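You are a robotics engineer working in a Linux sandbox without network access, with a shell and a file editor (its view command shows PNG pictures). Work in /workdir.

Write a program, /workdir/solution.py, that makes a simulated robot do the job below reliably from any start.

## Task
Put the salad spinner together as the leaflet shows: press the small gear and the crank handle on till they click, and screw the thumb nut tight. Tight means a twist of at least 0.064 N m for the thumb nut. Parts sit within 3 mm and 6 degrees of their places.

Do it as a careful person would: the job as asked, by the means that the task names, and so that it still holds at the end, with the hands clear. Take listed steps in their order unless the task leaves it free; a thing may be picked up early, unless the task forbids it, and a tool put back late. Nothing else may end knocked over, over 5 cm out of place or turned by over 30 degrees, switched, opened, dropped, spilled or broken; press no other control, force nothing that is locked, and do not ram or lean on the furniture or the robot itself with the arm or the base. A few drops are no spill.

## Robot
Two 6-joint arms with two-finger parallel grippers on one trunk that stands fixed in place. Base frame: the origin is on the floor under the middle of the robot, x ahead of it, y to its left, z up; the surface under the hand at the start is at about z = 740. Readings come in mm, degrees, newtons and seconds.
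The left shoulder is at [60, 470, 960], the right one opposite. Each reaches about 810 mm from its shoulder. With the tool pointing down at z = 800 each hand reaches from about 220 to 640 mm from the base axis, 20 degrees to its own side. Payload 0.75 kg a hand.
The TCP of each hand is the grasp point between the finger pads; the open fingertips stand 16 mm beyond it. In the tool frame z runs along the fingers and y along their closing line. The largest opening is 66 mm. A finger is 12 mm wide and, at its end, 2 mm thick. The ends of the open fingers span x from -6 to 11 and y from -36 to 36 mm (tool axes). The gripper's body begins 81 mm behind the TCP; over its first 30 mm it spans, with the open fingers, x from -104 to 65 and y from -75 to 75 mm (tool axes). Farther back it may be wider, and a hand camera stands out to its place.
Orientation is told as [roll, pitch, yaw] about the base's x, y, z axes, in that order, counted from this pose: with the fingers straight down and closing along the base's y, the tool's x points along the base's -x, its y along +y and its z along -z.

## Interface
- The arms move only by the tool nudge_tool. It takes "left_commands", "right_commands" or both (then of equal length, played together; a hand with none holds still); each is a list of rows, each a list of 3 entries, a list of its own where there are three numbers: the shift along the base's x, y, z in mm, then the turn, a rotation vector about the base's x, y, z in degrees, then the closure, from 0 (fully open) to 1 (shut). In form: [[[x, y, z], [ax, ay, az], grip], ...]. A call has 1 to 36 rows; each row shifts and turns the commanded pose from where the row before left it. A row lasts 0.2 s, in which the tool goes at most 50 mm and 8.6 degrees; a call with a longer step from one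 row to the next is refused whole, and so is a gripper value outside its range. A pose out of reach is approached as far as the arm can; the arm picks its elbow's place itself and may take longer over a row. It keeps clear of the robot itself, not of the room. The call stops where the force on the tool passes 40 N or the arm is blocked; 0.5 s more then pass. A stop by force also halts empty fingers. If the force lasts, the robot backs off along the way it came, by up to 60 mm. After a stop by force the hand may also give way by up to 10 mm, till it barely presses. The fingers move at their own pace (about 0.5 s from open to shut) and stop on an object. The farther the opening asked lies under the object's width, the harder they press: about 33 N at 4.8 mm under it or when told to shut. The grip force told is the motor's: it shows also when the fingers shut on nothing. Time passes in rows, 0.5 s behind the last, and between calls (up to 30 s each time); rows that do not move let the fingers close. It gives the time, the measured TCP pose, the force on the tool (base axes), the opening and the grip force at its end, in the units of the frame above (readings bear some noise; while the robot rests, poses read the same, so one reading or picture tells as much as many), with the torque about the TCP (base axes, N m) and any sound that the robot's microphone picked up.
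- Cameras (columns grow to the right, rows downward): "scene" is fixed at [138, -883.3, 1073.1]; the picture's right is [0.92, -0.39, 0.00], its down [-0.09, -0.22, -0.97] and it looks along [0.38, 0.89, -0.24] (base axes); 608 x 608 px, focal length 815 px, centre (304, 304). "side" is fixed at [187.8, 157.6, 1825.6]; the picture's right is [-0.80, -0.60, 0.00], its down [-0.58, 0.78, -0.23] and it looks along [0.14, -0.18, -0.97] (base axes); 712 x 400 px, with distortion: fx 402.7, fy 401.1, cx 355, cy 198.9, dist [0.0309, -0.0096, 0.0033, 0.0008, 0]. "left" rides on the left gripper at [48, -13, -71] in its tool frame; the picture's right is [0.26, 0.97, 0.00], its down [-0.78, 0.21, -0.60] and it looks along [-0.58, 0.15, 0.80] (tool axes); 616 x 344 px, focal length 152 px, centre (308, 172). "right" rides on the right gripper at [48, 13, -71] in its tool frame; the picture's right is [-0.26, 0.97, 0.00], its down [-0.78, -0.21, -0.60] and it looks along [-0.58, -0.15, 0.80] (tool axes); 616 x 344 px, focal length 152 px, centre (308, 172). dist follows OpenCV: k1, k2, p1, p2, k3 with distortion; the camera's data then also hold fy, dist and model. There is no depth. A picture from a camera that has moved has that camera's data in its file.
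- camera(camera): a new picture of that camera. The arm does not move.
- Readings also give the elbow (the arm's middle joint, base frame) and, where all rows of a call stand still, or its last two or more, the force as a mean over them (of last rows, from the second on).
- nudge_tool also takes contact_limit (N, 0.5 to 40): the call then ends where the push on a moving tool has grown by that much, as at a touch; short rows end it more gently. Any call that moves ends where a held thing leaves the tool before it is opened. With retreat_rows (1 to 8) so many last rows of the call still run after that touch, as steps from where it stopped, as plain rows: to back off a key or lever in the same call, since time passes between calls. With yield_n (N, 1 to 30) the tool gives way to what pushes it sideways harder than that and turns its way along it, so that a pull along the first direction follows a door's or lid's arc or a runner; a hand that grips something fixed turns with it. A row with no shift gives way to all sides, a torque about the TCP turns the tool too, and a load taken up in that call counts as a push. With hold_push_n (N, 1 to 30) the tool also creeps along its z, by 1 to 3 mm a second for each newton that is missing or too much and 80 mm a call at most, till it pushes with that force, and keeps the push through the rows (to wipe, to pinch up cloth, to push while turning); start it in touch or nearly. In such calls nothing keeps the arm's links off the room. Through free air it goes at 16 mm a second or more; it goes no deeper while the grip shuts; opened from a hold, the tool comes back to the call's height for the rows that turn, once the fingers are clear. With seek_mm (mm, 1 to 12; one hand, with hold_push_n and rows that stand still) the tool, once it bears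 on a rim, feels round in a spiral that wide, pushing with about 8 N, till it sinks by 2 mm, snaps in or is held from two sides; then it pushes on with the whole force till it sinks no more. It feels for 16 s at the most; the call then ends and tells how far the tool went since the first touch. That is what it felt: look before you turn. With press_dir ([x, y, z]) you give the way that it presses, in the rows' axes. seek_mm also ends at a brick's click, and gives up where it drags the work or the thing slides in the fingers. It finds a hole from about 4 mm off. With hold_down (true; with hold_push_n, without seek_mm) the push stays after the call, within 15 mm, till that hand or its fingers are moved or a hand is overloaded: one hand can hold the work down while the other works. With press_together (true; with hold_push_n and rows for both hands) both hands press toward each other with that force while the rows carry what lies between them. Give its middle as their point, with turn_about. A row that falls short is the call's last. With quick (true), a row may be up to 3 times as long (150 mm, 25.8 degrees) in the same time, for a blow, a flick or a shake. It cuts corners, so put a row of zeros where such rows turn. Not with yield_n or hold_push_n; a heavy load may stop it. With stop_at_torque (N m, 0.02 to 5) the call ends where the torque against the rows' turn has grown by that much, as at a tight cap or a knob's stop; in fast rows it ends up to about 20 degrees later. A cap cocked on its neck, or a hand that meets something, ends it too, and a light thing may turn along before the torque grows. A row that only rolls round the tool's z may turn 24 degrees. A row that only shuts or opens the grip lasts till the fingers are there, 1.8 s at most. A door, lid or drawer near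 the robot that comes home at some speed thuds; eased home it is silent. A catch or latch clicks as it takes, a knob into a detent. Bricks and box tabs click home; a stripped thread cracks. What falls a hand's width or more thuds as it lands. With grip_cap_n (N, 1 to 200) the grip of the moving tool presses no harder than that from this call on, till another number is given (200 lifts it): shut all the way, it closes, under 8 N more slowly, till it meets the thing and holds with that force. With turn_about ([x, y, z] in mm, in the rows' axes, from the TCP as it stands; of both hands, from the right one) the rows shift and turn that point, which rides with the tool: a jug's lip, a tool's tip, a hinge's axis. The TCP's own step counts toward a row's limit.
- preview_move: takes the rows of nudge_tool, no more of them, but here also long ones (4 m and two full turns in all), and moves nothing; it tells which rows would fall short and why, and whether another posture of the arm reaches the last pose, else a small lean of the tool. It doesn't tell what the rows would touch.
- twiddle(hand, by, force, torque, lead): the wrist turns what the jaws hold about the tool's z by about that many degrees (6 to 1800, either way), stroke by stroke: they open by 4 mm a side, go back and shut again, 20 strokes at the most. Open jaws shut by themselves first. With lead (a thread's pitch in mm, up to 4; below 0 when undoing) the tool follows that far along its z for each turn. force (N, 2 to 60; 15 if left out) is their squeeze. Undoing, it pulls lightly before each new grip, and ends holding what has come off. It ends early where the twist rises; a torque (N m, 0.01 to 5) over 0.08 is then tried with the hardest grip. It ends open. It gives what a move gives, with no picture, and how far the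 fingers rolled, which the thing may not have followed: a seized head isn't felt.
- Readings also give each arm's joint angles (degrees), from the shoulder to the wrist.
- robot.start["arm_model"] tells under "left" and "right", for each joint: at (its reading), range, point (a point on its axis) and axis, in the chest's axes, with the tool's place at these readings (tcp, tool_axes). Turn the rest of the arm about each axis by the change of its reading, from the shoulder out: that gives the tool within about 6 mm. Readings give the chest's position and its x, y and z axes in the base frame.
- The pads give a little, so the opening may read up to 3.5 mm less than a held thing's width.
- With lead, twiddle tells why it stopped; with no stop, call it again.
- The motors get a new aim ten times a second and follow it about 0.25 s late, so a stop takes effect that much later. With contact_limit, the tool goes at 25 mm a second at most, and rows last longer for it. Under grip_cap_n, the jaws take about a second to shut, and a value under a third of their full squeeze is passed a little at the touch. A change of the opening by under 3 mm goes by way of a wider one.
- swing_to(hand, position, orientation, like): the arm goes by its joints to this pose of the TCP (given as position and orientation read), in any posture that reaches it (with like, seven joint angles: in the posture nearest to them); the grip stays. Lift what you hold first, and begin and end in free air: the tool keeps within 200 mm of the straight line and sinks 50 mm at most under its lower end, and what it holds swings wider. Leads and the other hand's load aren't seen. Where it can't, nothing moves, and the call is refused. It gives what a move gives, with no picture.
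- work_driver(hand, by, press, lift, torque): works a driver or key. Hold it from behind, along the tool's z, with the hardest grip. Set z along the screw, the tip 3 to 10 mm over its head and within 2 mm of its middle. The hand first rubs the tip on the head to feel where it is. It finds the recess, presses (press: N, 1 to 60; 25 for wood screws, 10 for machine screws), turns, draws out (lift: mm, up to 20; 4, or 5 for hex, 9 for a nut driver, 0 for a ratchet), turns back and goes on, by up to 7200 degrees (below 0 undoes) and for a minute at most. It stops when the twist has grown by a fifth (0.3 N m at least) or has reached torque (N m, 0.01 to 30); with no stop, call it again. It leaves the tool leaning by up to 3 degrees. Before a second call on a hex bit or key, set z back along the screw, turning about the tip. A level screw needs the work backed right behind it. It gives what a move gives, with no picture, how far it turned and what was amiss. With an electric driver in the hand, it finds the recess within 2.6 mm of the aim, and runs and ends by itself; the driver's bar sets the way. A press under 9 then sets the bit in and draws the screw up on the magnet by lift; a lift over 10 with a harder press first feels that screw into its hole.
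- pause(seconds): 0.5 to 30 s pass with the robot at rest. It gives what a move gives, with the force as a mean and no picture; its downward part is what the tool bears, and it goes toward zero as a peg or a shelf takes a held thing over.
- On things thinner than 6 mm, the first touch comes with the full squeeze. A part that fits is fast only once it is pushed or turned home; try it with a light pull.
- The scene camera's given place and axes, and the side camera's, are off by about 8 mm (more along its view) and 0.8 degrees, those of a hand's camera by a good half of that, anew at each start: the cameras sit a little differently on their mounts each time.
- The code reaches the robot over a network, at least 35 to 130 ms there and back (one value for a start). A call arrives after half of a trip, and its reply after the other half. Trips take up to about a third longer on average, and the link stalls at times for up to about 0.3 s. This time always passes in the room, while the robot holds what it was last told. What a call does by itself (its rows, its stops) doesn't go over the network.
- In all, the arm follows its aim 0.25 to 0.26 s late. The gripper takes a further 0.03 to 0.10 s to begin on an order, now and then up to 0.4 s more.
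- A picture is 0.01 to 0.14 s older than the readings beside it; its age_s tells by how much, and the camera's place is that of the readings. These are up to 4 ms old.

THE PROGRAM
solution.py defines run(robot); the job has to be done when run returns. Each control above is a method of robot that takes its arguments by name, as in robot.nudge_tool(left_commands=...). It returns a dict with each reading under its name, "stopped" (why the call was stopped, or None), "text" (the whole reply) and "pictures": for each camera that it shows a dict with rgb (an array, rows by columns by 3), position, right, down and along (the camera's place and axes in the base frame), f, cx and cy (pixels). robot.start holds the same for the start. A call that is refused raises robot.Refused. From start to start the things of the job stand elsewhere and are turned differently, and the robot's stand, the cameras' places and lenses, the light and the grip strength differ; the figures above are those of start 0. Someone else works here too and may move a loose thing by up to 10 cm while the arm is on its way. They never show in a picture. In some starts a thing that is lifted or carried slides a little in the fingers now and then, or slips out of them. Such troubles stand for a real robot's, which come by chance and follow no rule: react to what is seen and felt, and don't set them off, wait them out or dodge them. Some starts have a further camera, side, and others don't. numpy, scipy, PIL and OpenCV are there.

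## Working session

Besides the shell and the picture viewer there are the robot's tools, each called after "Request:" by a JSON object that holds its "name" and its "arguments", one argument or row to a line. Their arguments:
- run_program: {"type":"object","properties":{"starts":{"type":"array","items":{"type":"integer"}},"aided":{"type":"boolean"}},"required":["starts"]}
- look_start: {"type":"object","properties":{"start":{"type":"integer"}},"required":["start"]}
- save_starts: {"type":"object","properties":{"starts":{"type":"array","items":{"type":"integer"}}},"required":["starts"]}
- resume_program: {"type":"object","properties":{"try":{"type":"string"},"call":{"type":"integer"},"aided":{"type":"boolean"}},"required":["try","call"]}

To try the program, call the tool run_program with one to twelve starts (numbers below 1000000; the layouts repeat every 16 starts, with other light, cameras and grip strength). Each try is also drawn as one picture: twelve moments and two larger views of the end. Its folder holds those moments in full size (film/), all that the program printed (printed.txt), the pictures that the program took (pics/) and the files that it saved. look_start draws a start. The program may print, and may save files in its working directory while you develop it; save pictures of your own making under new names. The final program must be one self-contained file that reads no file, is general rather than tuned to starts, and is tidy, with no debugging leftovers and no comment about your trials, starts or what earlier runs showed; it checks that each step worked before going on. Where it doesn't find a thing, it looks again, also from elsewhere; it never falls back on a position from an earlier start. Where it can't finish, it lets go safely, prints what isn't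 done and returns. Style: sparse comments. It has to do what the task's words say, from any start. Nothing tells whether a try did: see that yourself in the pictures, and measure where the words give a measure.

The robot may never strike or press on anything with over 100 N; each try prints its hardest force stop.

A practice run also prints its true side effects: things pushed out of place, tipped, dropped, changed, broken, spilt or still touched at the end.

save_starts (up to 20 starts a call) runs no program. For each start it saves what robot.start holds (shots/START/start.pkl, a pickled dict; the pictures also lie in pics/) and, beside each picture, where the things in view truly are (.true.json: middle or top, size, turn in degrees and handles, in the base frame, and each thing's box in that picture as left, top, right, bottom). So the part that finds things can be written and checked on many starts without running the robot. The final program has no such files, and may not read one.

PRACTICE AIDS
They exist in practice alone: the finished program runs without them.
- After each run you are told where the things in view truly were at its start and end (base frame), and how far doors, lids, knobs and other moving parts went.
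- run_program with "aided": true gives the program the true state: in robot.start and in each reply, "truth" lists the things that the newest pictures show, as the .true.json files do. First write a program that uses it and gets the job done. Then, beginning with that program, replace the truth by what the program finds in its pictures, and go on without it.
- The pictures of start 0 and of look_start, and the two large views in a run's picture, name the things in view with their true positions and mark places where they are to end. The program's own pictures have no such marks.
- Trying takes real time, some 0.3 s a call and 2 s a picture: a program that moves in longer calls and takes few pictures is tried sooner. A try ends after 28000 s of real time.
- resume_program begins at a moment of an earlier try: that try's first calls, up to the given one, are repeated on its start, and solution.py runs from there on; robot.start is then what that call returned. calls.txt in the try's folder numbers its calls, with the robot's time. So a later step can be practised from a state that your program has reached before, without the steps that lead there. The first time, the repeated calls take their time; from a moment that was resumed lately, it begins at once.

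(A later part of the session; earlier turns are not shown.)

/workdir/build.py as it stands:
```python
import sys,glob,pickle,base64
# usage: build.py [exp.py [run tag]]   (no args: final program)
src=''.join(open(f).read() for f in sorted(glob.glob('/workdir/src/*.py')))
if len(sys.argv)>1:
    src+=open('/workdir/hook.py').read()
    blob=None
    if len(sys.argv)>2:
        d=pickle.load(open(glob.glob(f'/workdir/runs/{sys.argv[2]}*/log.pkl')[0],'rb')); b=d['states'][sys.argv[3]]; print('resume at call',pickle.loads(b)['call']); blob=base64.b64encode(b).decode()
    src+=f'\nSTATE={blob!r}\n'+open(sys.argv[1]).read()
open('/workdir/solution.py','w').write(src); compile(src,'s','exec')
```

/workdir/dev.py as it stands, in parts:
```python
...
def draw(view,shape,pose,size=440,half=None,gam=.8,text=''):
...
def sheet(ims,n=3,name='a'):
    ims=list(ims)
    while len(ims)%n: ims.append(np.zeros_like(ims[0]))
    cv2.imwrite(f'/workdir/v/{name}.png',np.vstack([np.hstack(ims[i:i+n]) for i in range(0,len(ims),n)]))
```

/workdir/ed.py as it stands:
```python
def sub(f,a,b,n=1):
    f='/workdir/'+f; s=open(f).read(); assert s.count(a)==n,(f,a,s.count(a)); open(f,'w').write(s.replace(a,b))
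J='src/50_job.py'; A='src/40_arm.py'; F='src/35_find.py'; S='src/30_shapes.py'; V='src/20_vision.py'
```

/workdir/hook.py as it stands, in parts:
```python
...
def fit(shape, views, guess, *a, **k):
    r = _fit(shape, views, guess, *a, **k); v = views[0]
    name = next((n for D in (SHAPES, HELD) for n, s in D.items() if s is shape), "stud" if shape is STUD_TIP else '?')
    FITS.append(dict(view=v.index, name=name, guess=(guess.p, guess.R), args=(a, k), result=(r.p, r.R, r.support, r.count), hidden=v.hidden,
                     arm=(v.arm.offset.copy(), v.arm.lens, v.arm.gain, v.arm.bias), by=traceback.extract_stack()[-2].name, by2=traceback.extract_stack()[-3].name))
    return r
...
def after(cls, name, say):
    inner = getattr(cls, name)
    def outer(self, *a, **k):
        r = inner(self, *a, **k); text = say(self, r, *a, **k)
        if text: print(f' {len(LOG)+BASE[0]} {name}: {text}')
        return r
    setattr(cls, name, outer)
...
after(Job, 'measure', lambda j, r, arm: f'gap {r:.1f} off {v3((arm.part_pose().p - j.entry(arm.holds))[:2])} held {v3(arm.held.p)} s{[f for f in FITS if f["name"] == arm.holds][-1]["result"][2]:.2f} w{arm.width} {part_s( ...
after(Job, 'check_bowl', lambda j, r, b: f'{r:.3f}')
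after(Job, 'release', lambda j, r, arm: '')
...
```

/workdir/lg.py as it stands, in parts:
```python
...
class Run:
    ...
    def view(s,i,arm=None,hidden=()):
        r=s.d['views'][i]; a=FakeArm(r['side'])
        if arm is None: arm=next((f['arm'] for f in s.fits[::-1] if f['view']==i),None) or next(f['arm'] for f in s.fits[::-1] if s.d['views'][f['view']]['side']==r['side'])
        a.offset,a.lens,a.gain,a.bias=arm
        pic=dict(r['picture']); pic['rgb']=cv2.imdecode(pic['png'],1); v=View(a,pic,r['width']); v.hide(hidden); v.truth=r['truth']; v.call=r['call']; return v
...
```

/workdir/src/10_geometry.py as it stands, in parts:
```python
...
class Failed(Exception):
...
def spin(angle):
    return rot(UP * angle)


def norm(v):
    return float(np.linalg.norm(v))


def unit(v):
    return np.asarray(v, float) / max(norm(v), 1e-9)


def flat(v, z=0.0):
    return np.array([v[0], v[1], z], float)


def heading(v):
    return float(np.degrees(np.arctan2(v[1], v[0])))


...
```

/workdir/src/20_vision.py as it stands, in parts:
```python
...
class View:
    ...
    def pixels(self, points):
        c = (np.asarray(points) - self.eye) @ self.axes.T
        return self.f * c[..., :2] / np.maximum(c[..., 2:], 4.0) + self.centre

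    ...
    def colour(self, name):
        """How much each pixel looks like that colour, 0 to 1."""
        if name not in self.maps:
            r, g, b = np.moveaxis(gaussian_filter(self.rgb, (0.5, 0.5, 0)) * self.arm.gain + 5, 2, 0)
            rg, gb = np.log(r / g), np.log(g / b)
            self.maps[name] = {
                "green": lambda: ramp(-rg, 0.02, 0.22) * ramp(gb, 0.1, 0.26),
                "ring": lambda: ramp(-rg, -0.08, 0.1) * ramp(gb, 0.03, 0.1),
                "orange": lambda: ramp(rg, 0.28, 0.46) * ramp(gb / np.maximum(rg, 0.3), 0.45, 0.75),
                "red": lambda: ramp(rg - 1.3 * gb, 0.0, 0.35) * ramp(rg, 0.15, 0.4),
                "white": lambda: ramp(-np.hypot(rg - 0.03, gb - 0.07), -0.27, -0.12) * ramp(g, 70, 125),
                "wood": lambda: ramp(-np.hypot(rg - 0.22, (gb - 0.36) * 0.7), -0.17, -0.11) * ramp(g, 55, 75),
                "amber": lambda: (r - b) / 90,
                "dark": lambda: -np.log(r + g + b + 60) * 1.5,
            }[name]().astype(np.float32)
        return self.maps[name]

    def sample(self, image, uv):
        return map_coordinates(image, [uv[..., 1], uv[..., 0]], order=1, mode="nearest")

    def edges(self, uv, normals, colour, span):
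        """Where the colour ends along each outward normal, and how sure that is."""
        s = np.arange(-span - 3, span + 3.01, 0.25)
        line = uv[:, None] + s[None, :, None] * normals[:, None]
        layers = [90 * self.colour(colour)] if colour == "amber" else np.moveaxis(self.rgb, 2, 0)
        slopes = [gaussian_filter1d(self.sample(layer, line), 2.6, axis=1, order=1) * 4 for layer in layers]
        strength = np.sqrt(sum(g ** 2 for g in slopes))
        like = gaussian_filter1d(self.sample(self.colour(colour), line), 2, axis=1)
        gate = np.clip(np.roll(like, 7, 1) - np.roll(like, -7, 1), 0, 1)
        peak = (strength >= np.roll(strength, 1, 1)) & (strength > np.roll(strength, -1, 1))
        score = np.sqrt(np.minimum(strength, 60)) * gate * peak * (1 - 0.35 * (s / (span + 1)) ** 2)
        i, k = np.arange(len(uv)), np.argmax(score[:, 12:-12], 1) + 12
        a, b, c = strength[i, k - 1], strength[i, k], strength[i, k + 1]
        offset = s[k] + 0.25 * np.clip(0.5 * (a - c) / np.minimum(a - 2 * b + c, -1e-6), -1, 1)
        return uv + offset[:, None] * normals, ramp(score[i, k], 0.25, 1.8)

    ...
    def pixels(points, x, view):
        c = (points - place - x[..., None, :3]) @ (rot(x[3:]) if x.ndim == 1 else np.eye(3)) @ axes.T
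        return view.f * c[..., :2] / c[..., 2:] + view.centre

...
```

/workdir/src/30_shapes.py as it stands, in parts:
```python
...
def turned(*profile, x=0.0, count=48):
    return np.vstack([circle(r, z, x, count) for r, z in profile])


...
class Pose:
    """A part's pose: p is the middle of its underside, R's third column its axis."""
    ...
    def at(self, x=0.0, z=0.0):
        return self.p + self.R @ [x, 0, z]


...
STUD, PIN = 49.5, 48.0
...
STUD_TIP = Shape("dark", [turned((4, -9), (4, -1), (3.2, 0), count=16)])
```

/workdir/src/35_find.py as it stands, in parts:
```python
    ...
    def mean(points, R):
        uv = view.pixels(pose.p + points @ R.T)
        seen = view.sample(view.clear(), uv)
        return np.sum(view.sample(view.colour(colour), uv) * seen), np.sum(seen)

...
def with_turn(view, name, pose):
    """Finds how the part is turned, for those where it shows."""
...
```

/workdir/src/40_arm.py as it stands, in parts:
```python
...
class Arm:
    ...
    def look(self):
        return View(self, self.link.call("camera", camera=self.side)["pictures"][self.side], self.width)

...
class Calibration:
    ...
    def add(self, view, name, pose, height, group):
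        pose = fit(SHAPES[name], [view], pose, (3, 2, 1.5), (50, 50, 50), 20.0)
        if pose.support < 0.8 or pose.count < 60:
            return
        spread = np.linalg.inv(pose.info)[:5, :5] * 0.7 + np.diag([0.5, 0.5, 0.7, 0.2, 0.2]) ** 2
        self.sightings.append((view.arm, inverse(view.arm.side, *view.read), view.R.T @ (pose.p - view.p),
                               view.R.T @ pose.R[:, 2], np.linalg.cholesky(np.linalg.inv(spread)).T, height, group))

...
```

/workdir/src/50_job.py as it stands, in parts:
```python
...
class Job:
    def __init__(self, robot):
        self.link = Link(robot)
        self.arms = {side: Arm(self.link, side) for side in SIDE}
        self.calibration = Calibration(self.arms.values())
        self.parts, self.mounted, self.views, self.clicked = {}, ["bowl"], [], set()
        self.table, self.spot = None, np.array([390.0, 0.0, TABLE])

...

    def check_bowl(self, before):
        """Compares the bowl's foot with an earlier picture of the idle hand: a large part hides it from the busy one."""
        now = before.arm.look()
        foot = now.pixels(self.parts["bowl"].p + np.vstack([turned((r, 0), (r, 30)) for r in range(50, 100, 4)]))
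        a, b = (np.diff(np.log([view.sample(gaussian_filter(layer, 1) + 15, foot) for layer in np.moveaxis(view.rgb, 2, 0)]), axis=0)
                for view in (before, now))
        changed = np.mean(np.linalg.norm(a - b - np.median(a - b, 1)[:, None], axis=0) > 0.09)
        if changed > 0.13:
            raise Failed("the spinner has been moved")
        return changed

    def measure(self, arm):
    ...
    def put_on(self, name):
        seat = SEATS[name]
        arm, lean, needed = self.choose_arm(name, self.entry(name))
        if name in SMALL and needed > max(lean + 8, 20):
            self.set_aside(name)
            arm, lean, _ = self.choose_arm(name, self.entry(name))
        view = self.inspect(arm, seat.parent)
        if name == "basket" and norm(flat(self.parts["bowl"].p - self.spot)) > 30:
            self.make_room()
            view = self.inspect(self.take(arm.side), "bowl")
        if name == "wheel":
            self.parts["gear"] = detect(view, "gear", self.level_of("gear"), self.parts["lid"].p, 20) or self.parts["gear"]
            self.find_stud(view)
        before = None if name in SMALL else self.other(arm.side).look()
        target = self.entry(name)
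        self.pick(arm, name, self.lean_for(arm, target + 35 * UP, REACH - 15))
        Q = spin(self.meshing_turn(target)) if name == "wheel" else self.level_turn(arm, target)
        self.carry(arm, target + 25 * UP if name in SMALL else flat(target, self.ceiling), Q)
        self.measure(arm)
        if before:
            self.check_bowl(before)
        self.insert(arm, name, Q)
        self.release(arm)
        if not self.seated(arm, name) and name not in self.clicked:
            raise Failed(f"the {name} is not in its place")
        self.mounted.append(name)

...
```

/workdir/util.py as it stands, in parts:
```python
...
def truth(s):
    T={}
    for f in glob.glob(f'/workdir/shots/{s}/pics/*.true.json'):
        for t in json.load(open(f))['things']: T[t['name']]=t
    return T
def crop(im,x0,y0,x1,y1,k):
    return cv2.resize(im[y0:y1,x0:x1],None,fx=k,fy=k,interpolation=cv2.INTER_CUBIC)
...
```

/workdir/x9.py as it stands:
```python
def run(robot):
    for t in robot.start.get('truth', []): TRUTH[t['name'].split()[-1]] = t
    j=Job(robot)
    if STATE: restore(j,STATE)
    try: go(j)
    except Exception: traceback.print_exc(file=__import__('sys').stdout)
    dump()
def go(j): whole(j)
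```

```bash
cd /workdir && cat > t25.py <<'E'
from lg import *
r=Run('028'); V=r.d['views']
idx=[i for i,v in enumerate(V) if v['side']=='right' and v['call']>72]
def changed(A,B,c,shift=(0,0)):
    ring=np.vstack([turned((q,0),(q,20)) for q in range(56,100,4)])
    d=unit(flat(B.eye-c))
    ring=ring[ring@d>15]
    ua,ub=A.pixels(c+ring),B.pixels(c+ring+flat(shift))
    a,b=(np.diff(np.log([v.sample(gaussian_filter(l,1)+15,u) for l in np.moveaxis(v.rgb,2,0)]),axis=0) for v,u in ((A,ua),(B,ub)))
    return np.mean(np.linalg.norm(a-b-np.median(a-b,1)[:,None],axis=0)>0.09)
ims=[]
for a,b in zip(idx[::2],idx[1::2]):
    A,B=r.view(a),r.view(b); c=np.array([374.,89,741])
    print(a,b,[round(changed(A,B,c,s),2) for s in ((0,0),(5,0),(10,0),(20,0),(40,0),(0,10),(0,20),(0,40),(0,-10),(0,-20),(0,-40),(-10,0),(-20,0))])
    u=B.pixels(c).astype(int)
    ims+= [crop(v.rgb[...,::-1].astype(np.uint8),u[0]-60,u[1]-50,u[0]+60,u[1]+40,4) for v in (A,B)]
sheet(ims[:4],2)
E
python3 t25.py
```

```text
18 21 [np.float64(0.0), np.float64(0.07), np.float64(0.2), np.float64(0.3), np.float64(0.4), np.float64(0.11), np.float64(0.2), np.float64(0.35), np.float64(0.15), np.float64(0.31), np.float64(0.4), np.float64(0.23), np.float64(0.37)]
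26 29 [np.float64(0.0), np.float64(0.07), np.float64(0.23), np.float64(0.42), np.float64(0.56), np.float64(0.1), np.float64(0.2), np.float64(0.36), np.float64(0.13), np.float64(0.29), np.float64(0.42), np.float64(0.23), np.float64(0.47)]
32 35 [np.float64(0.0), np.float64(0.07), np.float64(0.22), np.float64(0.39), np.float64(0.55), np.float64(0.11), np.float64(0.2), np.float64(0.37), np.float64(0.13), np.float64(0.28), np.float64(0.41), np.float64(0.24), np.float64(0.48)]
38 41 [np.float64(0.0), np.float64(0.08), np.float64(0.22), np.float64(0.39), np.float64(0.56), np.float64(0.11), np.float64(0.2), np.float64(0.36), np.float64(0.14), np.float64(0.28), np.float64(0.43), np.float64(0.24), np.float64(0.47)]
```

View /workdir/v/a.png

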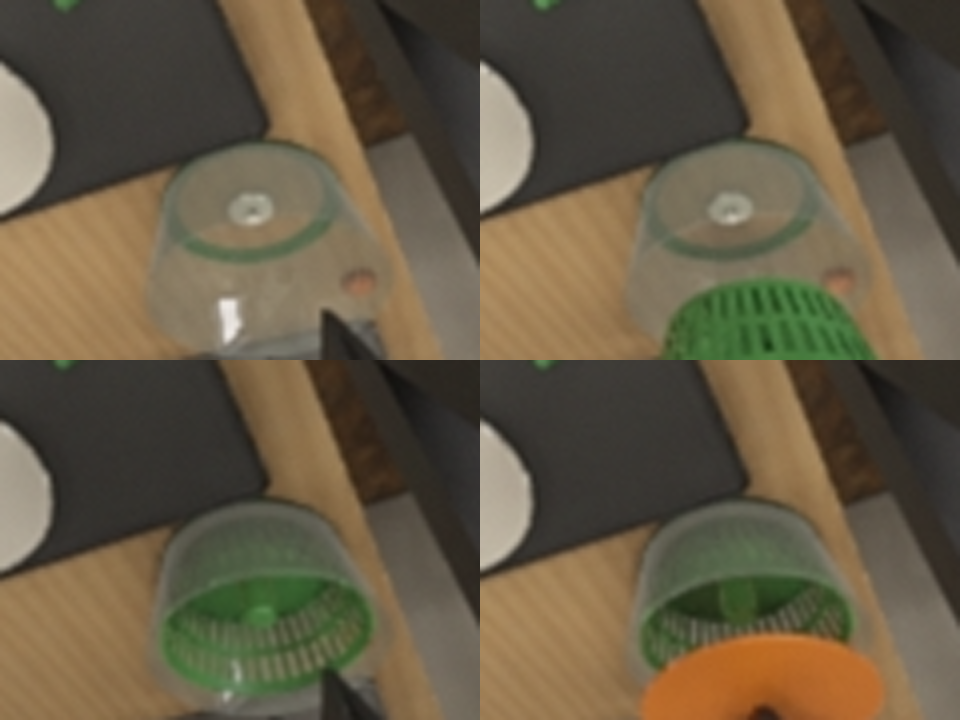

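```bash
cd /workdir && cat > e1.py <<'E'
from ed import *
sub(J,'''        now = before.arm.look()
        foot = now.pixels(self.parts["bowl"].p + np.vstack([turned((r, 0), (r, 30)) for r in range(50, 100, 4)]))
''','''        now, bowl = before.arm.look(), self.parts["bowl"].p
        foot = np.vstack([turned((r, 0), (r, 20)) for r in range(56, 100, 4)])
        foot = now.pixels(bowl + foot[foot @ unit(flat(now.eye - bowl)) > 15])
''')
sub(J,'''        changed = np.mean(np.linalg.norm(a - b - np.median(a - b, 1)[:, None], axis=0) > 0.09)
        if changed > 0.13:
            raise Failed("the spinner has been moved")
        return changed
''','''        return np.mean(np.linalg.norm(a - b - np.median(a - b, 1)[:, None], axis=0) > 0.09)
''')
sub(J,'''    def check_bowl(self, before):
        """Compares the bowl's foot with an earlier picture of the idle hand: a large part hides it from the busy one."""''',
'''    def bowl_change(self, before):
        """How much of the bowl's foot differs from an earlier picture of the idle hand."""''')
sub(J,'''        if before:
            self.check_bowl(before)
''','''        if before and name not in self.doubted and self.bowl_change(before) > 0.16:
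            self.doubted.add(name)
            raise Failed("the spinner seems to have been moved")
''')
sub(J,'''self.parts, self.mounted, self.views, self.clicked = {}, ["bowl"], [], set()''','''self.parts, self.mounted, self.views, self.clicked, self.doubted = {}, ["bowl"], [], set(), set()''')
sub('hook.py',"after(Job, 'check_bowl'","after(Job, 'bowl_change'")
sub(V,'''                "amber": lambda: (r - b) / 90,
''','')
sub(V,'''        layers = [90 * self.colour(colour)] if colour == "amber" else np.moveaxis(self.rgb, 2, 0)
        slopes = [gaussian_filter1d(self.sample(layer, line), 2.6, axis=1, order=1) * 4 for layer in layers]
''','''        slopes = [gaussian_filter1d(self.sample(layer, line), 2.6, axis=1, order=1) * 4
                  for layer in np.moveaxis(self.rgb, 2, 0)]
''')
E
python3 e1.py && python3 build.py x9.py 028 2
```

```text
resume at call 110
```

```bash
cd /workdir && python3 build.py x9.py
```

```text
(no output)
```

Request:
{"name": "run_program", "arguments": {
  "starts": [23],
  "aided": true
}}

```text
start 23: the program ran to its end; ended at 532 s after 420 calls; force stops 0; side effects: none; picture: runs/029_start23/film.png
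truly, at the start (base frame, mm): spinner bowl middle [519.0, 131.0, 783.0], turned -84.0 degrees; spinner basket middle [428.0, 493.0, 776.0], turned -93.0 degrees; drive disc middle [575.0, 379.0, 766.0], turned -93.0 degrees; spinner lid middle [553.0, -98.0, 771.0], turned -92.0 degrees; crank wheel middle [390.0, -200.0, 762.0], turned 84.0 degrees; small gear middle [320.0, 231.0, 747.0], turned -152.0 degrees; thumb nut middle [346.0, -80.0, 751.0], turned 165.0 degrees; crank handle middle [604.0, -217.0, 759.0], turned 73.0 degrees; black parts tray middle [490.0, -141.0, 746.0], turned -92.0 degrees; grey parts tray middle [500.0, 439.0, 746.0], turned -93.0 degrees
truly, at the end (base frame, mm): spinner bowl middle [395.0, 86.0, 783.0], turned -102.0 degrees; spinner basket middle [395.0, 86.0, 781.0], turned -164.0 degrees; drive disc middle [395.0, 86.0, 829.0], turned -150.0 degrees; spinner lid middle [396.0, 86.0, 847.0], turned -141.0 degrees; crank wheel middle [349.0, 49.0, 859.0], turned -145.0 degrees; small gear middle [395.0, 86.0, 848.0], turned -176.0 degrees; thumb nut middle [356.0, 54.0, 870.0], turned -156.0 degrees; crank handle middle [317.0, 27.0, 878.0], turned 110.0 degrees; grey parts tray middle [500.0, 439.0, 746.0], turned -93.0 degrees; black parts tray middle [490.0, -142.0, 746.0], turned -92.0 degrees; green napkin middle [497.0, -486.0, 758.0]
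2 w26.4 T(351,49 z870 y-78 t0) T(379,91 z819 y-124 t0)
 336 roll: 300 tcp 351.1,47.1,881.8 q6 150 T0.02 w26.2 T(350,48 z869 y-18 t1) T(379,90 z819 y-126 t0)
 341 roll: 300 tcp 352.5,45.9,884.1 q6 149 T0.01 w26.0 T(350,48 z868 y44 t0) T(380,90 z819 y-125 t0)
 346 roll: 300 tcp 351.6,46.6,882.7 q6 150 T0.01 w26.1 T(350,48 z867 y106 t0) T(380,90 z820 y-126 t0)
 351 roll: 300 tcp 352.2,46.7,884.0 q6 150 T0.02 w26.1 T(351,48 z866 y168 t0) T(380,90 z819 y-125 t0)
 356 roll: 300 tcp 352.1,46.3,883.9 q6 149 T-0.01 w25.7 T(351,48 z865 y-132 t0) T(380,89 z820 y-125 t0)
 361 roll: 300 tcp 352.3,46.8,883.5 q6 150 T0.02 w26.2 T(352,48 z864 y-71 t0) T(380,90 z820 y-124 t0)
   [366] stopped in row 6 (left hand): the torque grew by the amount asked; the commanded pose is now the measured one
 366 roll: 300 tcp 357.5,50.0,884.9 q6 -77 T-0.12 w26.2 T(355,51 z863 y-145 t1) T(391,88 z819 y-134 t1)
 367 roll: 3 tcp 357.2,49.7,884.8 q6 -75 T0.04 w26.1 T(355,51 z863 y-147 t1) T(391,86 z819 y-135 t0)
 368 roll: 3 tcp 357.2,50.2,884.8 q6 -72 T0.06 w26.1 T(355,52 z863 y-150 t0) T(393,86 z819 y-138 t0)
 369 roll: 3 tcp 357.3,50.2,884.8 q6 -70 T0.17 w26.1 T(355,52 z863 y-152 t0) T(393,86 z819 y-138 t0)
 370 roll: 3 tcp 357.8,50.6,884.8 q6 -66 T0.17 w26.1 T(355,52 z863 y-156 t0) T(395,84 z819 y-141 t0)
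 375 inspect: wheel (356.3,51.6,840.5 y-144 t0.1 s0.67/143) T(348,47 z841 y-144 t0)
== 8 at call 375 clock 483.1 pics 64 cpu 51 wall 854
 379 inspect: wheel (354.9,49.3,841.7 y-144 t0.2 s0.72/198) T(348,47 z841 y-144 t0)
 389 pick: handle (600.7,-223.1,744.8 y-0 t0.1 s1.00/58) r lean3 q6 -3 str584 w19.7 held 2.2,0.0,24.2 T(605,-218 z776 y72 t1)
 392 measure: gap 41.7 off 2.0,-0.8 held 0.9,-0.3,22.5 s0.56 w19.7 (317.4,19.8,905.7 y38 t0.1) T(318,22 z906 y110 t1) F-2 on (354.3,49.3,842.7 y-144 t0.5 s0.84/59)
 396 measure: gap 29.1 off 0.9,-1.7 held 3.0,0.2,15.7 s0.68 w19.7 (315.3,17.9,893.7 y37 t8.5) T(318,22 z888 y110 t1) F2 on (353.1,49.1,843.6 y-143 t1.2 s0.88/49)
 400 dip: (314.0,19.2,877.2 y37 t8.1) T(317,23 z871 y109 t0) F1
 405 push: 0.0 (313.7,20.7,869.7 y37 t0.5) T(317,26 z862 y110 t7) F-0
 406 measure: gap 3.6 off -0.8,2.1 held 2.2,0.4,17.2 s0.82 w19.7 (313.9,21.3,868.2 y37 t2.7) T(317,26 z862 y110 t7) F-0 on (353.8,48.4,843.8 y-143 t1.3 s0.43/23)
   [412] heard: snap
 413 push: 16 (313.1,22.0,865.7 y38 t0.6) T(316,27 z861 y110 t2) F4
 418 seated: True (315.5,23.3,866.1 y-0 t0.1 s0.73/38) rel 0.6,3.9,1.4 T(317,27 z863 y110 t0)
== 9 at call 418 clock 528.1 pics 70 cpu 53 wall 956
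```

```bash
cd /workdir && cut -c1-210 runs/029*/printed.txt | head -110
```

```text
 22 survey: bowl(1.3,-6.2,-0.2) basket(3.2,-2.0,1.0) disc(1.4,-3.6,-0.4) lid(-3.0,-4.6,0.2) wheel(-1.9,-3.1,-1.0) gear(0.6,-0.3,2.3) nut(-1.3,-3.6,-2.4) handle(-2.3,-5.2,-1.5) front 307 l[0.0,0.0,-0.1,0.9,-0.9,
== 0 at call 22 clock 41.1 pics 10 cpu 29 wall 77
 26 inspect: bowl (520.2,128.8,741.4 y-0 t0.1 s0.98/238) T(519,131 z740 y-84 t0)
 26 choose_spot: 380.0,92.0,740.0
 37 pick: nut (344.0,-82.2,743.8 y-0 t0.0 s0.83/50) r lean1 q6 48 str482 w25.8 held 2.0,-0.0,20.4 T(346,-78 z771 y165 t1)
 48 push: 0.0 (346.4,-339.4,737.6 y21 t0.4) T(349,-337 z740 y-173 t0) F1
 50 set_down: 344.0,-340.0,740.0
 54 inspect: bowl (520.0,128.7,741.5 y-0 t0.2 s0.98/237) T(519,131 z740 y-84 t0)
 72 inspect: bowl (378.3,87.6,741.5 y-0 t0.9 s1.00/237) T(378,89 z740 y-88 t0)
== 1 at call 72 clock 121.4 pics 16 cpu 31 wall 194
 74 inspect: bowl (378.2,87.6,741.1 y-0 t0.9 s1.00/242) T(378,89 z740 y-88 t0)
 84 pick: basket (430.6,490.0,744.9 y0 t0.4 s0.98/165) l lean0 q6 -3 str376 w23.5 held 3.6,-0.0,28.9 T(428,493 z768 y-93 t0)
 87 measure: gap 100.2 off -0.2,3.2 held 2.1,0.1,30.5 s0.30 w23.5 (378.2,91.2,849.9 y-54 t0.4) T(377,92 z850 y-147 t1) F-1
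 88 bowl_change: 0.000
 94 measure: gap 24.5 off 1.8,-0.5 held 2.1,0.1,30.5 s0.31 w23.5 (380.2,87.5,774.5 y-54 t0.4) T(378,89 z775 y-147 t0) F1
 96 dip: (377.2,88.2,764.0 y-53 t0.4) T(376,89 z764 y-147 t0) F1
 103 push: 0.0 (378.3,88.5,747.8 y-53 t0.2) T(377,90 z749 y-147 t0) F-2
 104 measure: gap -2.4 off -0.1,0.5 held 2.1,0.1,30.4 s0.30 w23.5 (378.3,88.5,747.8 y-53 t0.2) T(377,90 z749 y-147 t0) F-2
 107 push: 4 (378.1,88.4,748.3 y-53 t0.2) T(377,90 z749 y-147 t0) F-2
 112 seated: True (377.0,88.6,749.6 y-0 t0.4 s0.98/209) rel -1.2,0.9,-0.6 T(377,90 z749 y-147 t0)
== 2 at call 112 clock 160.0 pics 24 cpu 34 wall 266
 114 inspect: basket (376.9,88.7,749.7 y-0 t0.5 s0.98/205) T(377,90 z749 y-147 t0)
 124 pick: disc (576.6,376.0,743.6 y0 t0.2 s1.00/222) l lean1 q6 -3 str530 w10.5 held 5.7,-0.0,27.1 T(576,379 z770 y-93 t0)
 127 measure: gap 50.0 off -0.9,0.7 held 5.0,-0.3,27.1 s0.77 w10.5 (376.4,89.8,857.7 y-40 t0.2) T(376,91 z858 y-133 t0) F-2
 128 bowl_change: 0.000
 132 measure: gap 14.1 off -0.9,-1.3 held 5.2,-0.2,27.1 s0.99 w10.5 (376.5,87.8,821.9 y-40 t0.3) T(375,89 z822 y-133 t1) F1
 135 dip: (377.6,89.0,811.3 y-41 t0.5) T(376,90 z811 y-134 t1) F1
 139 push: 0.0 (378.6,88.2,806.4 y-40 t0.2) T(377,89 z807 y-133 t0) F-2
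 140 measure: gap -1.0 off 1.2,-0.7 held 5.3,-0.1,27.0 s0.94 w10.5 (378.5,88.4,806.4 y-40 t0.2) T(378,89 z807 y-133 t0) F-2
 143 push: 4 (380.0,87.6,806.7 y-40 t0.3) T(379,89 z807 y-133 t0) F-2
 148 seated: True (378.7,88.0,806.3 y-0 t0.3 s0.98/196) rel 1.4,-1.0,-1.4 T(378,89 z807 y-133 t0)
== 3 at call 148 clock 194.1 pics 32 cpu 36 wall 318
 152 inspect: disc (377.9,85.9,806.5 y-0 t0.1 s0.98/166) T(378,89 z807 y-133 t0)
 163 pick: lid (551.0,-102.0,743.0 y-88 t0.8 s0.82/122) r lean24 q6 -74 str572 w29.4 held 10.7,0.0,26.4 T(555,-97 z768 y-92 t0)
 166 measure: gap 60.2 off -2.2,-1.3 held 10.0,0.5,26.3 s0.71 w29.4 (375.6,84.6,879.3 y-119 t2.3) T(377,89 z875 y-123 t2) F-1
 167 bowl_change: 0.000
 170 measure: gap 40.1 off -1.4,-0.0 held 9.9,0.5,26.3 s0.75 w29.4 (376.4,85.9,860.0 y-119 t0.2) T(377,89 z858 y-123 t1) F-2
 174 dip: (377.7,84.5,852.0 y-119 t0.8) T(379,88 z851 y-123 t1) F2
 181 push: 0.0 (376.9,85.9,819.4 y-119 t0.3) T(378,88 z820 y-123 t0) F2
 182 measure: gap -0.1 off -0.8,-0.2 held 10.1,0.3,26.3 s0.66 w29.4 (377.0,85.7,819.4 y-119 t0.3) T(378,88 z820 y-123 t0) F2
 185 push: 4 (377.1,85.8,819.4 y-119 t0.5) T(378,88 z820 y-123 t0) F1
 190 seated: True (376.7,84.4,819.3 y-120 t0.5 s0.88/159) rel -1.2,-1.6,-0.3 T(378,88 z820 y-123 t0)
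== 4 at call 190 clock 235.6 pics 40 cpu 37 wall 384
 194 inspect: lid (378.1,86.9,819.2 y-150 t0.3 s0.94/236) T(378,88 z820 y-123 t0)
 203 pick: gear (321.9,230.2,740.0 y28 t0.0 s0.80/66) l lean0 q6 -3 str358 w30.6 held 2.4,-0.0,17.1 T(321,230 z765 y-151 t0)
 207 measure: gap 33.8 off 1.1,0.4 held 1.7,0.5,19.4 s0.73 w30.6 (378.9,87.9,874.5 y20 t8.9) T(377,89 z876 y-159 t0) F2 on (377.9,87.4,819.2 y-150 t0.4 s1.00/162)
 211 measure: gap 17.6 off 0.1,-0.6 held 1.2,0.7,20.0 s0.69 w30.6 (378.3,87.0,857.7 y20 t0.4) T(375,90 z857 y-160 t9) F0 on (378.4,87.5,819.0 y-150 t0.4 s0.98/130)
 213 dip: (378.0,87.3,848.6 y20 t0.5) T(375,90 z849 y-160 t8) F1
 218 push: 0.0 (378.8,87.9,839.6 y20 t0.4) T(376,90 z840 y-160 t8) F2
 219 measure: gap 0.3 off 0.6,-0.4 held 2.2,0.3,19.0 s0.69 w30.6 (377.8,88.6,840.5 y20 t2.1) T(376,90 z840 y-160 t8) F2 on (377.3,89.0,819.2 y-150 t0.2 s0.98/104)
   [220] heard: snap
 222 push: 16 (379.4,87.8,838.8 y20 t0.5) T(377,90 z840 y-159 t3) F0
 227 seated: True (378.3,87.7,839.6 y21 t0.0 s0.80/56) rel 1.0,-1.2,-0.7 T(377,89 z841 y-159 t0)
== 5 at call 227 clock 273.3 pics 46 cpu 39 wall 450
 231 inspect: lid (376.2,86.0,819.7 y-120 t0.4 s0.77/134) T(377,89 z820 y-123 t0)
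 231 find_stud: (376.2,86.0,819.7 y-120 t0.4 s0.77/134) s0.12 gear (377.1,87.4,840.1 y20 t0.0 s0.99/83) T(377,89 z841 y-159 t0)
 241 pick: wheel (386.4,-211.5,743.9 y83 t0.3 s0.78/262) r lean12 q6 141 str450 w20.9 held 4.2,-0.0,26.6 T(391,-199 z768 y84 t0)
 244 measure: gap 48.8 off -2.3,-1.9 held 5.2,-0.2,26.6 s0.83 w20.9 (349.1,41.0,889.1 y-122 t3.1) T(347,37 z887 y-122 t3) F-2 on (376.1,86.0,820.0 y-120 t0.2 s0.99/147)
 247 measure: gap 40.3 off 0.4,-0.2 held 5.2,-0.2,26.6 s0.81 w20.9 (351.8,42.9,881.3 y-122 t0.3) T(348,38 z880 y-122 t0) F2 on (376.2,86.2,819.8 y-120 t0.2 s1.00/159)
 250 dip: (352.0,43.6,874.6 y-122 t0.2) T(349,38 z874 y-122 t0) F4
 252 push: 0.0 (352.1,43.1,874.4 y-122 t0.3) T(349,38 z873 y-121 t1) F-0
 253 measure: gap 34.0 off 0.1,-0.3 held 5.6,-0.1,26.3 s0.85 w20.9 (351.8,42.8,874.6 y-122 t1.0) T(349,39 z873 y-121 t1) F-0 on (376.4,86.1,819.9 y-120 t0.2 s1.00/159)
 257 measure: gap 36.9 off 1.2,-1.9 held 5.6,-0.1,26.3 s0.84 w20.9 (352.6,41.4,877.5 y-123 t0.2) T(349,36 z876 y-122 t0) F2 on (376.2,86.2,819.9 y-120 t0.1 s1.00/158)
 259 dip: (350.2,43.6,871.5 y-123 t0.6) T(347,39 z870 y-122 t1) F1
 271 push: 0.0 (350.8,44.6,841.2 y-122 t0.1) T(347,39 z840 y-122 t0) F1
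 272 measure: gap 0.8 off -2.2,0.6 held 5.6,-0.0,26.2 s0.63 w20.9 (350.8,44.6,841.3 y-122 t0.2) T(347,39 z840 y-122 t0) F1 on (377.8,87.1,820.0 y-120 t0.2 s0.90/147)
 275 push: 4 (350.9,45.0,841.7 y-122 t0.3) T(347,40 z841 y-122 t0) F0
 280 seated: True (350.9,44.6,841.7 y-122 t0.3 s0.80/207) rel -2.2,0.4,0.8 T(347,40 z841 y-122 t0)
== 6 at call 280 clock 336.3 pics 54 cpu 48 wall 570
 282 inspect: wheel (351.0,44.5,841.8 y-122 t0.3 s0.79/197) T(347,40 z841 y-122 t0)
 291 pick: nut (346.4,-340.2,739.1 y0 t0.0 s0.82/49) r lean12 q6 -4 str274 w25.9 held 7.1,0.0,19.7 T(348,-339 z765 y-173 t0)
 295 measure: gap 29.5 off 2.5,0.8 held 6.7,-0.2,20.4 s0.94 w25.9 (354.0,45.0,900.8 y36 t0.3) T(356,48 z901 y-137 t1) F0 on (351.6,44.4,841.5 y-122 t0.5 s0.78/215)
 299 measure: gap 11.5 off 0.1,-0.3 held 6.7,-0.2,20.2 s0.86 w25.9 (351.4,44.3,882.8 y36 t0.0) T(353,47 z883 y-137 t0) F2 on (351.3,44.9,841.3 y-122 t0.3 s0.83/213)
 305 dip: (351.8,46.2,873.3 y36 t0.3) T(353,49 z873 y-137 t0) F3
 307 push: 0.0 (351.4,45.8,872.6 y36 t0.2) T(353,49 z873 y-137 t1) F3
 308 measure: gap 1.4 off 0.2,0.5 held 6.9,-0.3,20.0 s0.84 w25.9 (351.4,45.5,872.8 y36 t0.1) T(353,49 z873 y-137 t1) F3 on (351.3,45.1,841.5 y-122 t0.4 s0.87/211)
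 312 push: 4 (351.0,45.6,870.5 y36 t0.6) T(352,48 z871 y-137 t0) F3
 316 seated: True (350.7,44.5,871.6 y-0 t0.0 s0.91/51) rel -0.5,-0.5,0.1 T(352,48 z871 y-137 t0)
== 7 at call 316 clock 373.2 pics 60 cpu 50 wall 648
 325 search: wheel (353.1,48.2,840.8 y-123 t0.2 s0.72/212) T(347,41 z841 y-123 t0)
 325 inspect: wheel (353.1,48.2,840.8 y-123 t0.2 s0.72/212) T(347,41 z841 y-123 t0)
 331 roll: 303 tcp 352.3,47.2,884.5 q6 150 T0.02 w26.4 T(351,49 z870 y-78 t0) T(379,91 z819 y-124 t0)
 336 roll: 300 tcp 351.1,47.1,881.8 q6 150 T0.02 w26.2 T(350,48 z869 y-18 t1) T(379,90 z819 y-126 t0)
 341 roll: 300 tcp 352.5,45.9,884.1 q6 149 T0.01 w26.0 T(350,48 z868 y44 t0) T(380,90 z819 y-125 t0)
 346 roll: 300 tcp 351.6,46.6,882.7 q6 150 T0.01 w26.1 T(350,48 z867 y106 t0) T(380,90 z820 y-126 t0)
 351 roll: 300 tcp 352.2,46.7,884.0 q6 150 T0.02 w26.1 T(351,48 z866 y168 t0) T(380,90 z819 y-125 t0)
 356 roll: 300 tcp 352.1,46.3,883.9 q6 149 T-0.01 w25.7 T(351,48 z865 y-132 t0) T(380,89 z820 y-125 t0)
 361 roll: 300 tcp 352.3,46.8,883.5 q6 150 T0.02 w26.2 T(352,48 z864 y-71 t0) T(380,90 z820 y-124 t0)
   [366] stopped in row 6 (left hand): the torque grew by the amount asked; the commanded pose is now the measured one
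 366 roll: 300 tcp 357.5,50.0,884.9 q6 -77 T-0.12 w26.2 T(355,51 z863 y-145 t1) T(391,88 z819 y-134 t1)
 367 roll: 3 tcp 357.2,49.7,884.8 q6 -75 T0.04 w26.1 T(355,51 z863 y-147 t1) T(391,86 z819 y-135 t0)
 368 roll: 3 tcp 357.2,50.2,884.8 q6 -72 T0.06 w26.1 T(355,52 z863 y-150 t0) T(393,86 z819 y-138 t0)
 369 roll: 3 tcp 357.3,50.2,884.8 q6 -70 T0.17 w26.1 T(355,52 z863 y-152 t0) T(393,86 z819 y-138 t0)
 370 roll: 3 tcp 357.8,50.6,884.8 q6 -66 T0.17 w26.1 T(355,52 z863 y-156 t0) T(395,84 z819 y-141 t0)
 375 inspect: wheel (356.3,51.6,840.5 y-144 t0.1 s0.67/143) T(348,47 z841 y-144 t0)
== 8 at call 375 clock 483.1 pics 64 cpu 51 wall 854
 379 inspect: wheel (354.9,49.3,841.7 y-144 t0.2 s0.72/198) T(348,47 z841 y-144 t0)
 389 pick: handle (600.7,-223.1,744.8 y-0 t0.1 s1.00/58) r lean3 q6 -3 str584 w19.7 held 2.2,0.0,24.2 T(605,-218 z776 y72 t1)
 392 measure: gap 41.7 off 2.0,-0.8 held 0.9,-0.3,22.5 s0.56 w19.7 (317.4,19.8,905.7 y38 t0.1) T(318,22 z906 y110 t1) F-2 on (354.3,49.3,842.7 y-144 t0.5 s0.84/59)
 396 measure: gap 29.1 off 0.9,-1.7 held 3.0,0.2,15.7 s0.68 w19.7 (315.3,17.9,893.7 y37 t8.5) T(318,22 z888 y110 t1) F2 on (353.1,49.1,843.6 y-143 t1.2 s0.88/49)
 400 dip: (314.0,19.2,877.2 y37 t8.1) T(317,23 z871 y109 t0) F1
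 405 push: 0.0 (313.7,20.7,869.7 y37 t0.5) T(317,26 z862 y110 t7) F-0
 406 measure: gap 3.6 off -0.8,2.1 held 2.2,0.4,17.2 s0.82 w19.7 (313.9,21.3,868.2 y37 t2.7) T(317,26 z862 y110 t7) F-0 on (353.8,48.4,843.8 y-143 t1.3 s0.43/23)
   [412] heard: snap
 413 push: 16 (313.1,22.0,865.7 y38 t0.6) T(316,27 z861 y110 t2) F4
 418 seated: True (315.5,23.3,866.1 y-0 t0.1 s0.73/38) rel 0.6,3.9,1.4 T(317,27 z863 y110 t0)
== 9 at call 418 clock 528.1 pics 70 cpu 53 wall 956
```

View /workdir/runs/029_start23/film.png

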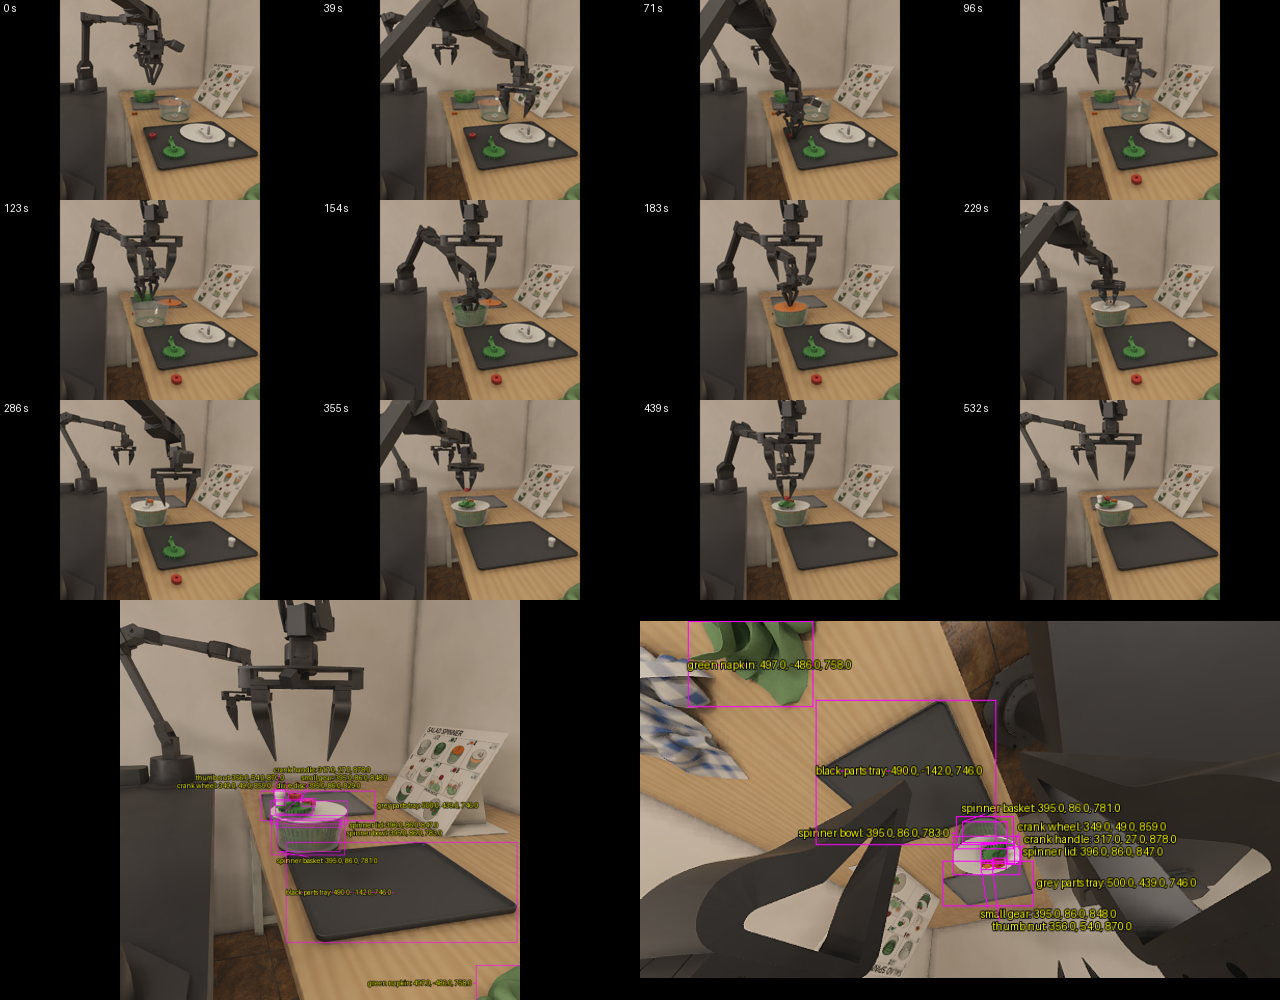

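```bash
cd /workdir && cat > t26.py <<'E'
from lg import *
r=Run('029')
sel=[f for f in r.fits if f['name'] in('lid','stud') and f['by'] in('detect','find_stud') and f['view']>9]
for f in sel: print(f['view'],r.d['views'][f['view']]['call'],f['name'],f['by2'],round(heading(f['result'][1][:,0])),f['result'][2:])
for f in r.fits:
    if 316<r.d['views'][f['view']]['call']<330: print(f['view'],r.d['views'][f['view']]['call'],f['name'],f['by2'],f['guess'][0],f['result'][0],round(heading(f['result'][1][:,0])),f['result'][2:])
print([(i,v['call'],v['side']) for i,v in enumerate(r.d['views']) if 316<=v['call']<330])
ims=[]
for f in sel:
    if f['name']=='stud': continue
    v=r.view(f['view'],f['arm']); p=f['result'][0]; u=v.pixels(p+[0,0,20]).astype(int)
    ims.append(crop(v.rgb[...,::-1].astype(np.uint8),u[0]-100,u[1]-100,u[0]+100,u[1]+60,2))
for i in (60,61):
    v=r.view(i); u=v.pixels(np.array([350,45,860.])).astype(int); ims.append(crop(v.rgb[...,::-1].astype(np.uint8),u[0]-100,u[1]-100,u[0]+100,u[1]+60,2))
sheet(ims,3)
E
python3 t26.py
```

```text
34 157 lid pick -90 (0.8243243243243243, 122)
39 190 lid seated -124 (0.8833333333333333, 159)
40 194 lid inspect -152 (0.9365079365079365, 236)
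46 231 lid inspect -122 (0.7657142857142857, 134)
46 231 stud outer 0 (0.11764705882352941, 4)
60 321 wheel inspect [350.35  48.13 841.  ] [352.83  47.04 840.57] -112 (0.40186915887850466, 86)
61 323 wheel search [352.35  48.13 841.  ] [352.18  50.01 838.76] -131 (0.236, 59)
62 325 wheel search [353.  49. 841.] [353.1   48.15 840.83] -123 (0.7162162162162162, 212)
60 321 nut screw_nut [354.6   45.65 867.83] [353.26  47.22 869.86] 0 (0.9607843137254902, 49)
[(59, 316, 'right'), (60, 321, 'left'), (61, 323, 'left'), (62, 325, 'left')]
```

View /workdir/v/a.png

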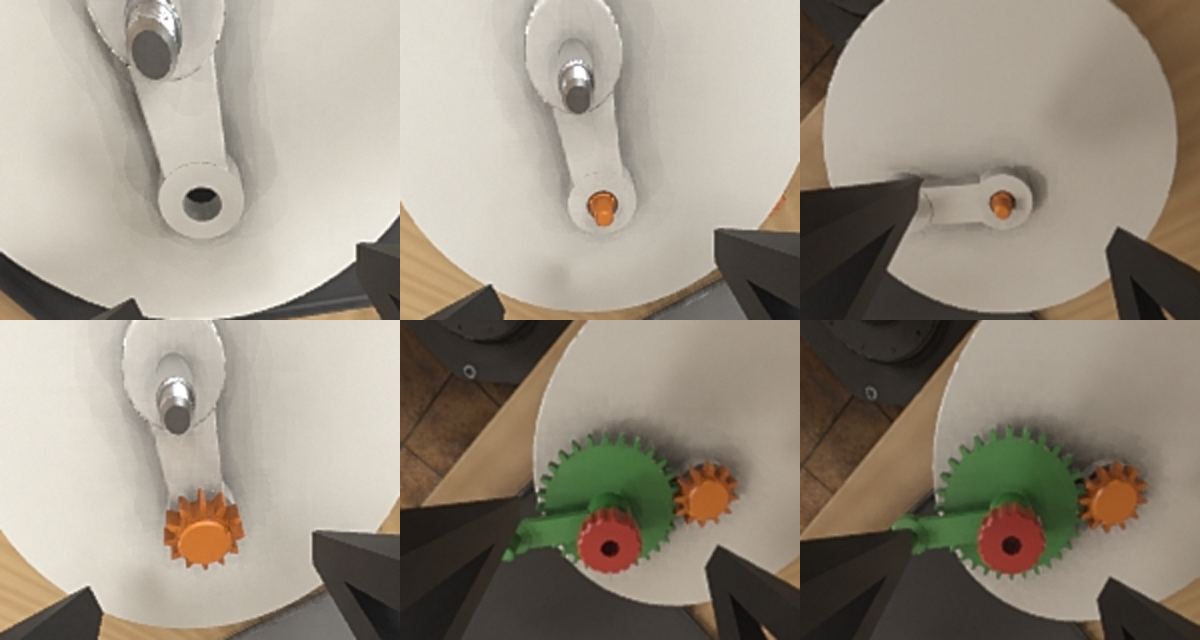

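```bash
cd /workdir && ls runs && cat > t27.py <<'E'
from lg import *
ims=[]
for d in sorted(glob.glob('runs/0[12]*/log.pkl')):
    try: r=Run(d.split('/')[1][:3]); r.fits[0]['arm']
    except Exception as e: continue
    for f in r.fits:
        if f['name']=='lid' and f['by']=='detect' and f.get('by2') in('inspect','seated') and f['result'][2]>.6:
            v=r.view(f['view'],f['arm']); lid=with_turn(v,'lid',Pose(*f['result'][:2]))
            res=[]
            for a in range(-6,7,3):
                g=Pose(lid.p,lid.R@spin(a)).at(STUD,54)
                t=fit(STUD_TIP,[v],Pose(g),(4,2,1.5),(2,2,0.01),0.01); res.append((t.support,t.count,t))
            s,c,t=max(res,key=lambda x:x[0]); rel=lid.R.T@(t.p-lid.p)
            T=v.truth.get('lid',{})
            print(d[5:8],f['view'],v.arm.side[0],[round(x[0],2) for x in res],c,'turn',round(heading(lid.R[:,0]),1),'+',round(heading(rel),1),'r',round(norm(rel[:2]),1),'true',T.get('yaw'))
            ims.append(draw(v,STUD_TIP,t,200,half=22,text=f'{d[5:8]} {f["view"]} {s:.2f}'))
sheet(ims,6)
E
python3 t27.py
```

```text
002_start13
003_start0
004_start0
005_start0
006_start0
006_start5
007_start0
008_start0
009_start12
009_start13
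009_start15
009_start2
010_start4
011_start4
012_start4
013_start4
014_start4
015_start4
016_start4
017_start4
018_start4
019_start4
020_start4
021_start4
022_start4
023_start4
024_start4
025_start4
026_start4
027_start0
028_start7
029_start23
027 41 r [0.23, 0.32, 0.5, 0.59, 0.27] 13 turn -120.0 + 2.0 r 50.5 true -118.0
027 42 r [0.14, 0.23, 0.5, 0.59, 0.23] 13 turn -120.0 + 2.3 r 50.7 true -118.0
027 47 r [0.14, 0.32, 0.64, 0.68, 0.41] 15 turn -120.0 + 2.3 r 50.6 true -118.0
029 39 r [0.38, 0.55, 0.53, 0.16, 0.03] 18 turn -120.0 + -3.0 r 50.2 true -123.0
029 40 l [0.0, 0.0, 0.0, 0.0, 0.0] 0 turn -150.0 + -6.0 r 49.5 true -123.0
029 46 r [0.46, 0.51, 0.12, 0.0, 0.03] 18 turn -120.0 + -3.2 r 50.8 true -123.0
```

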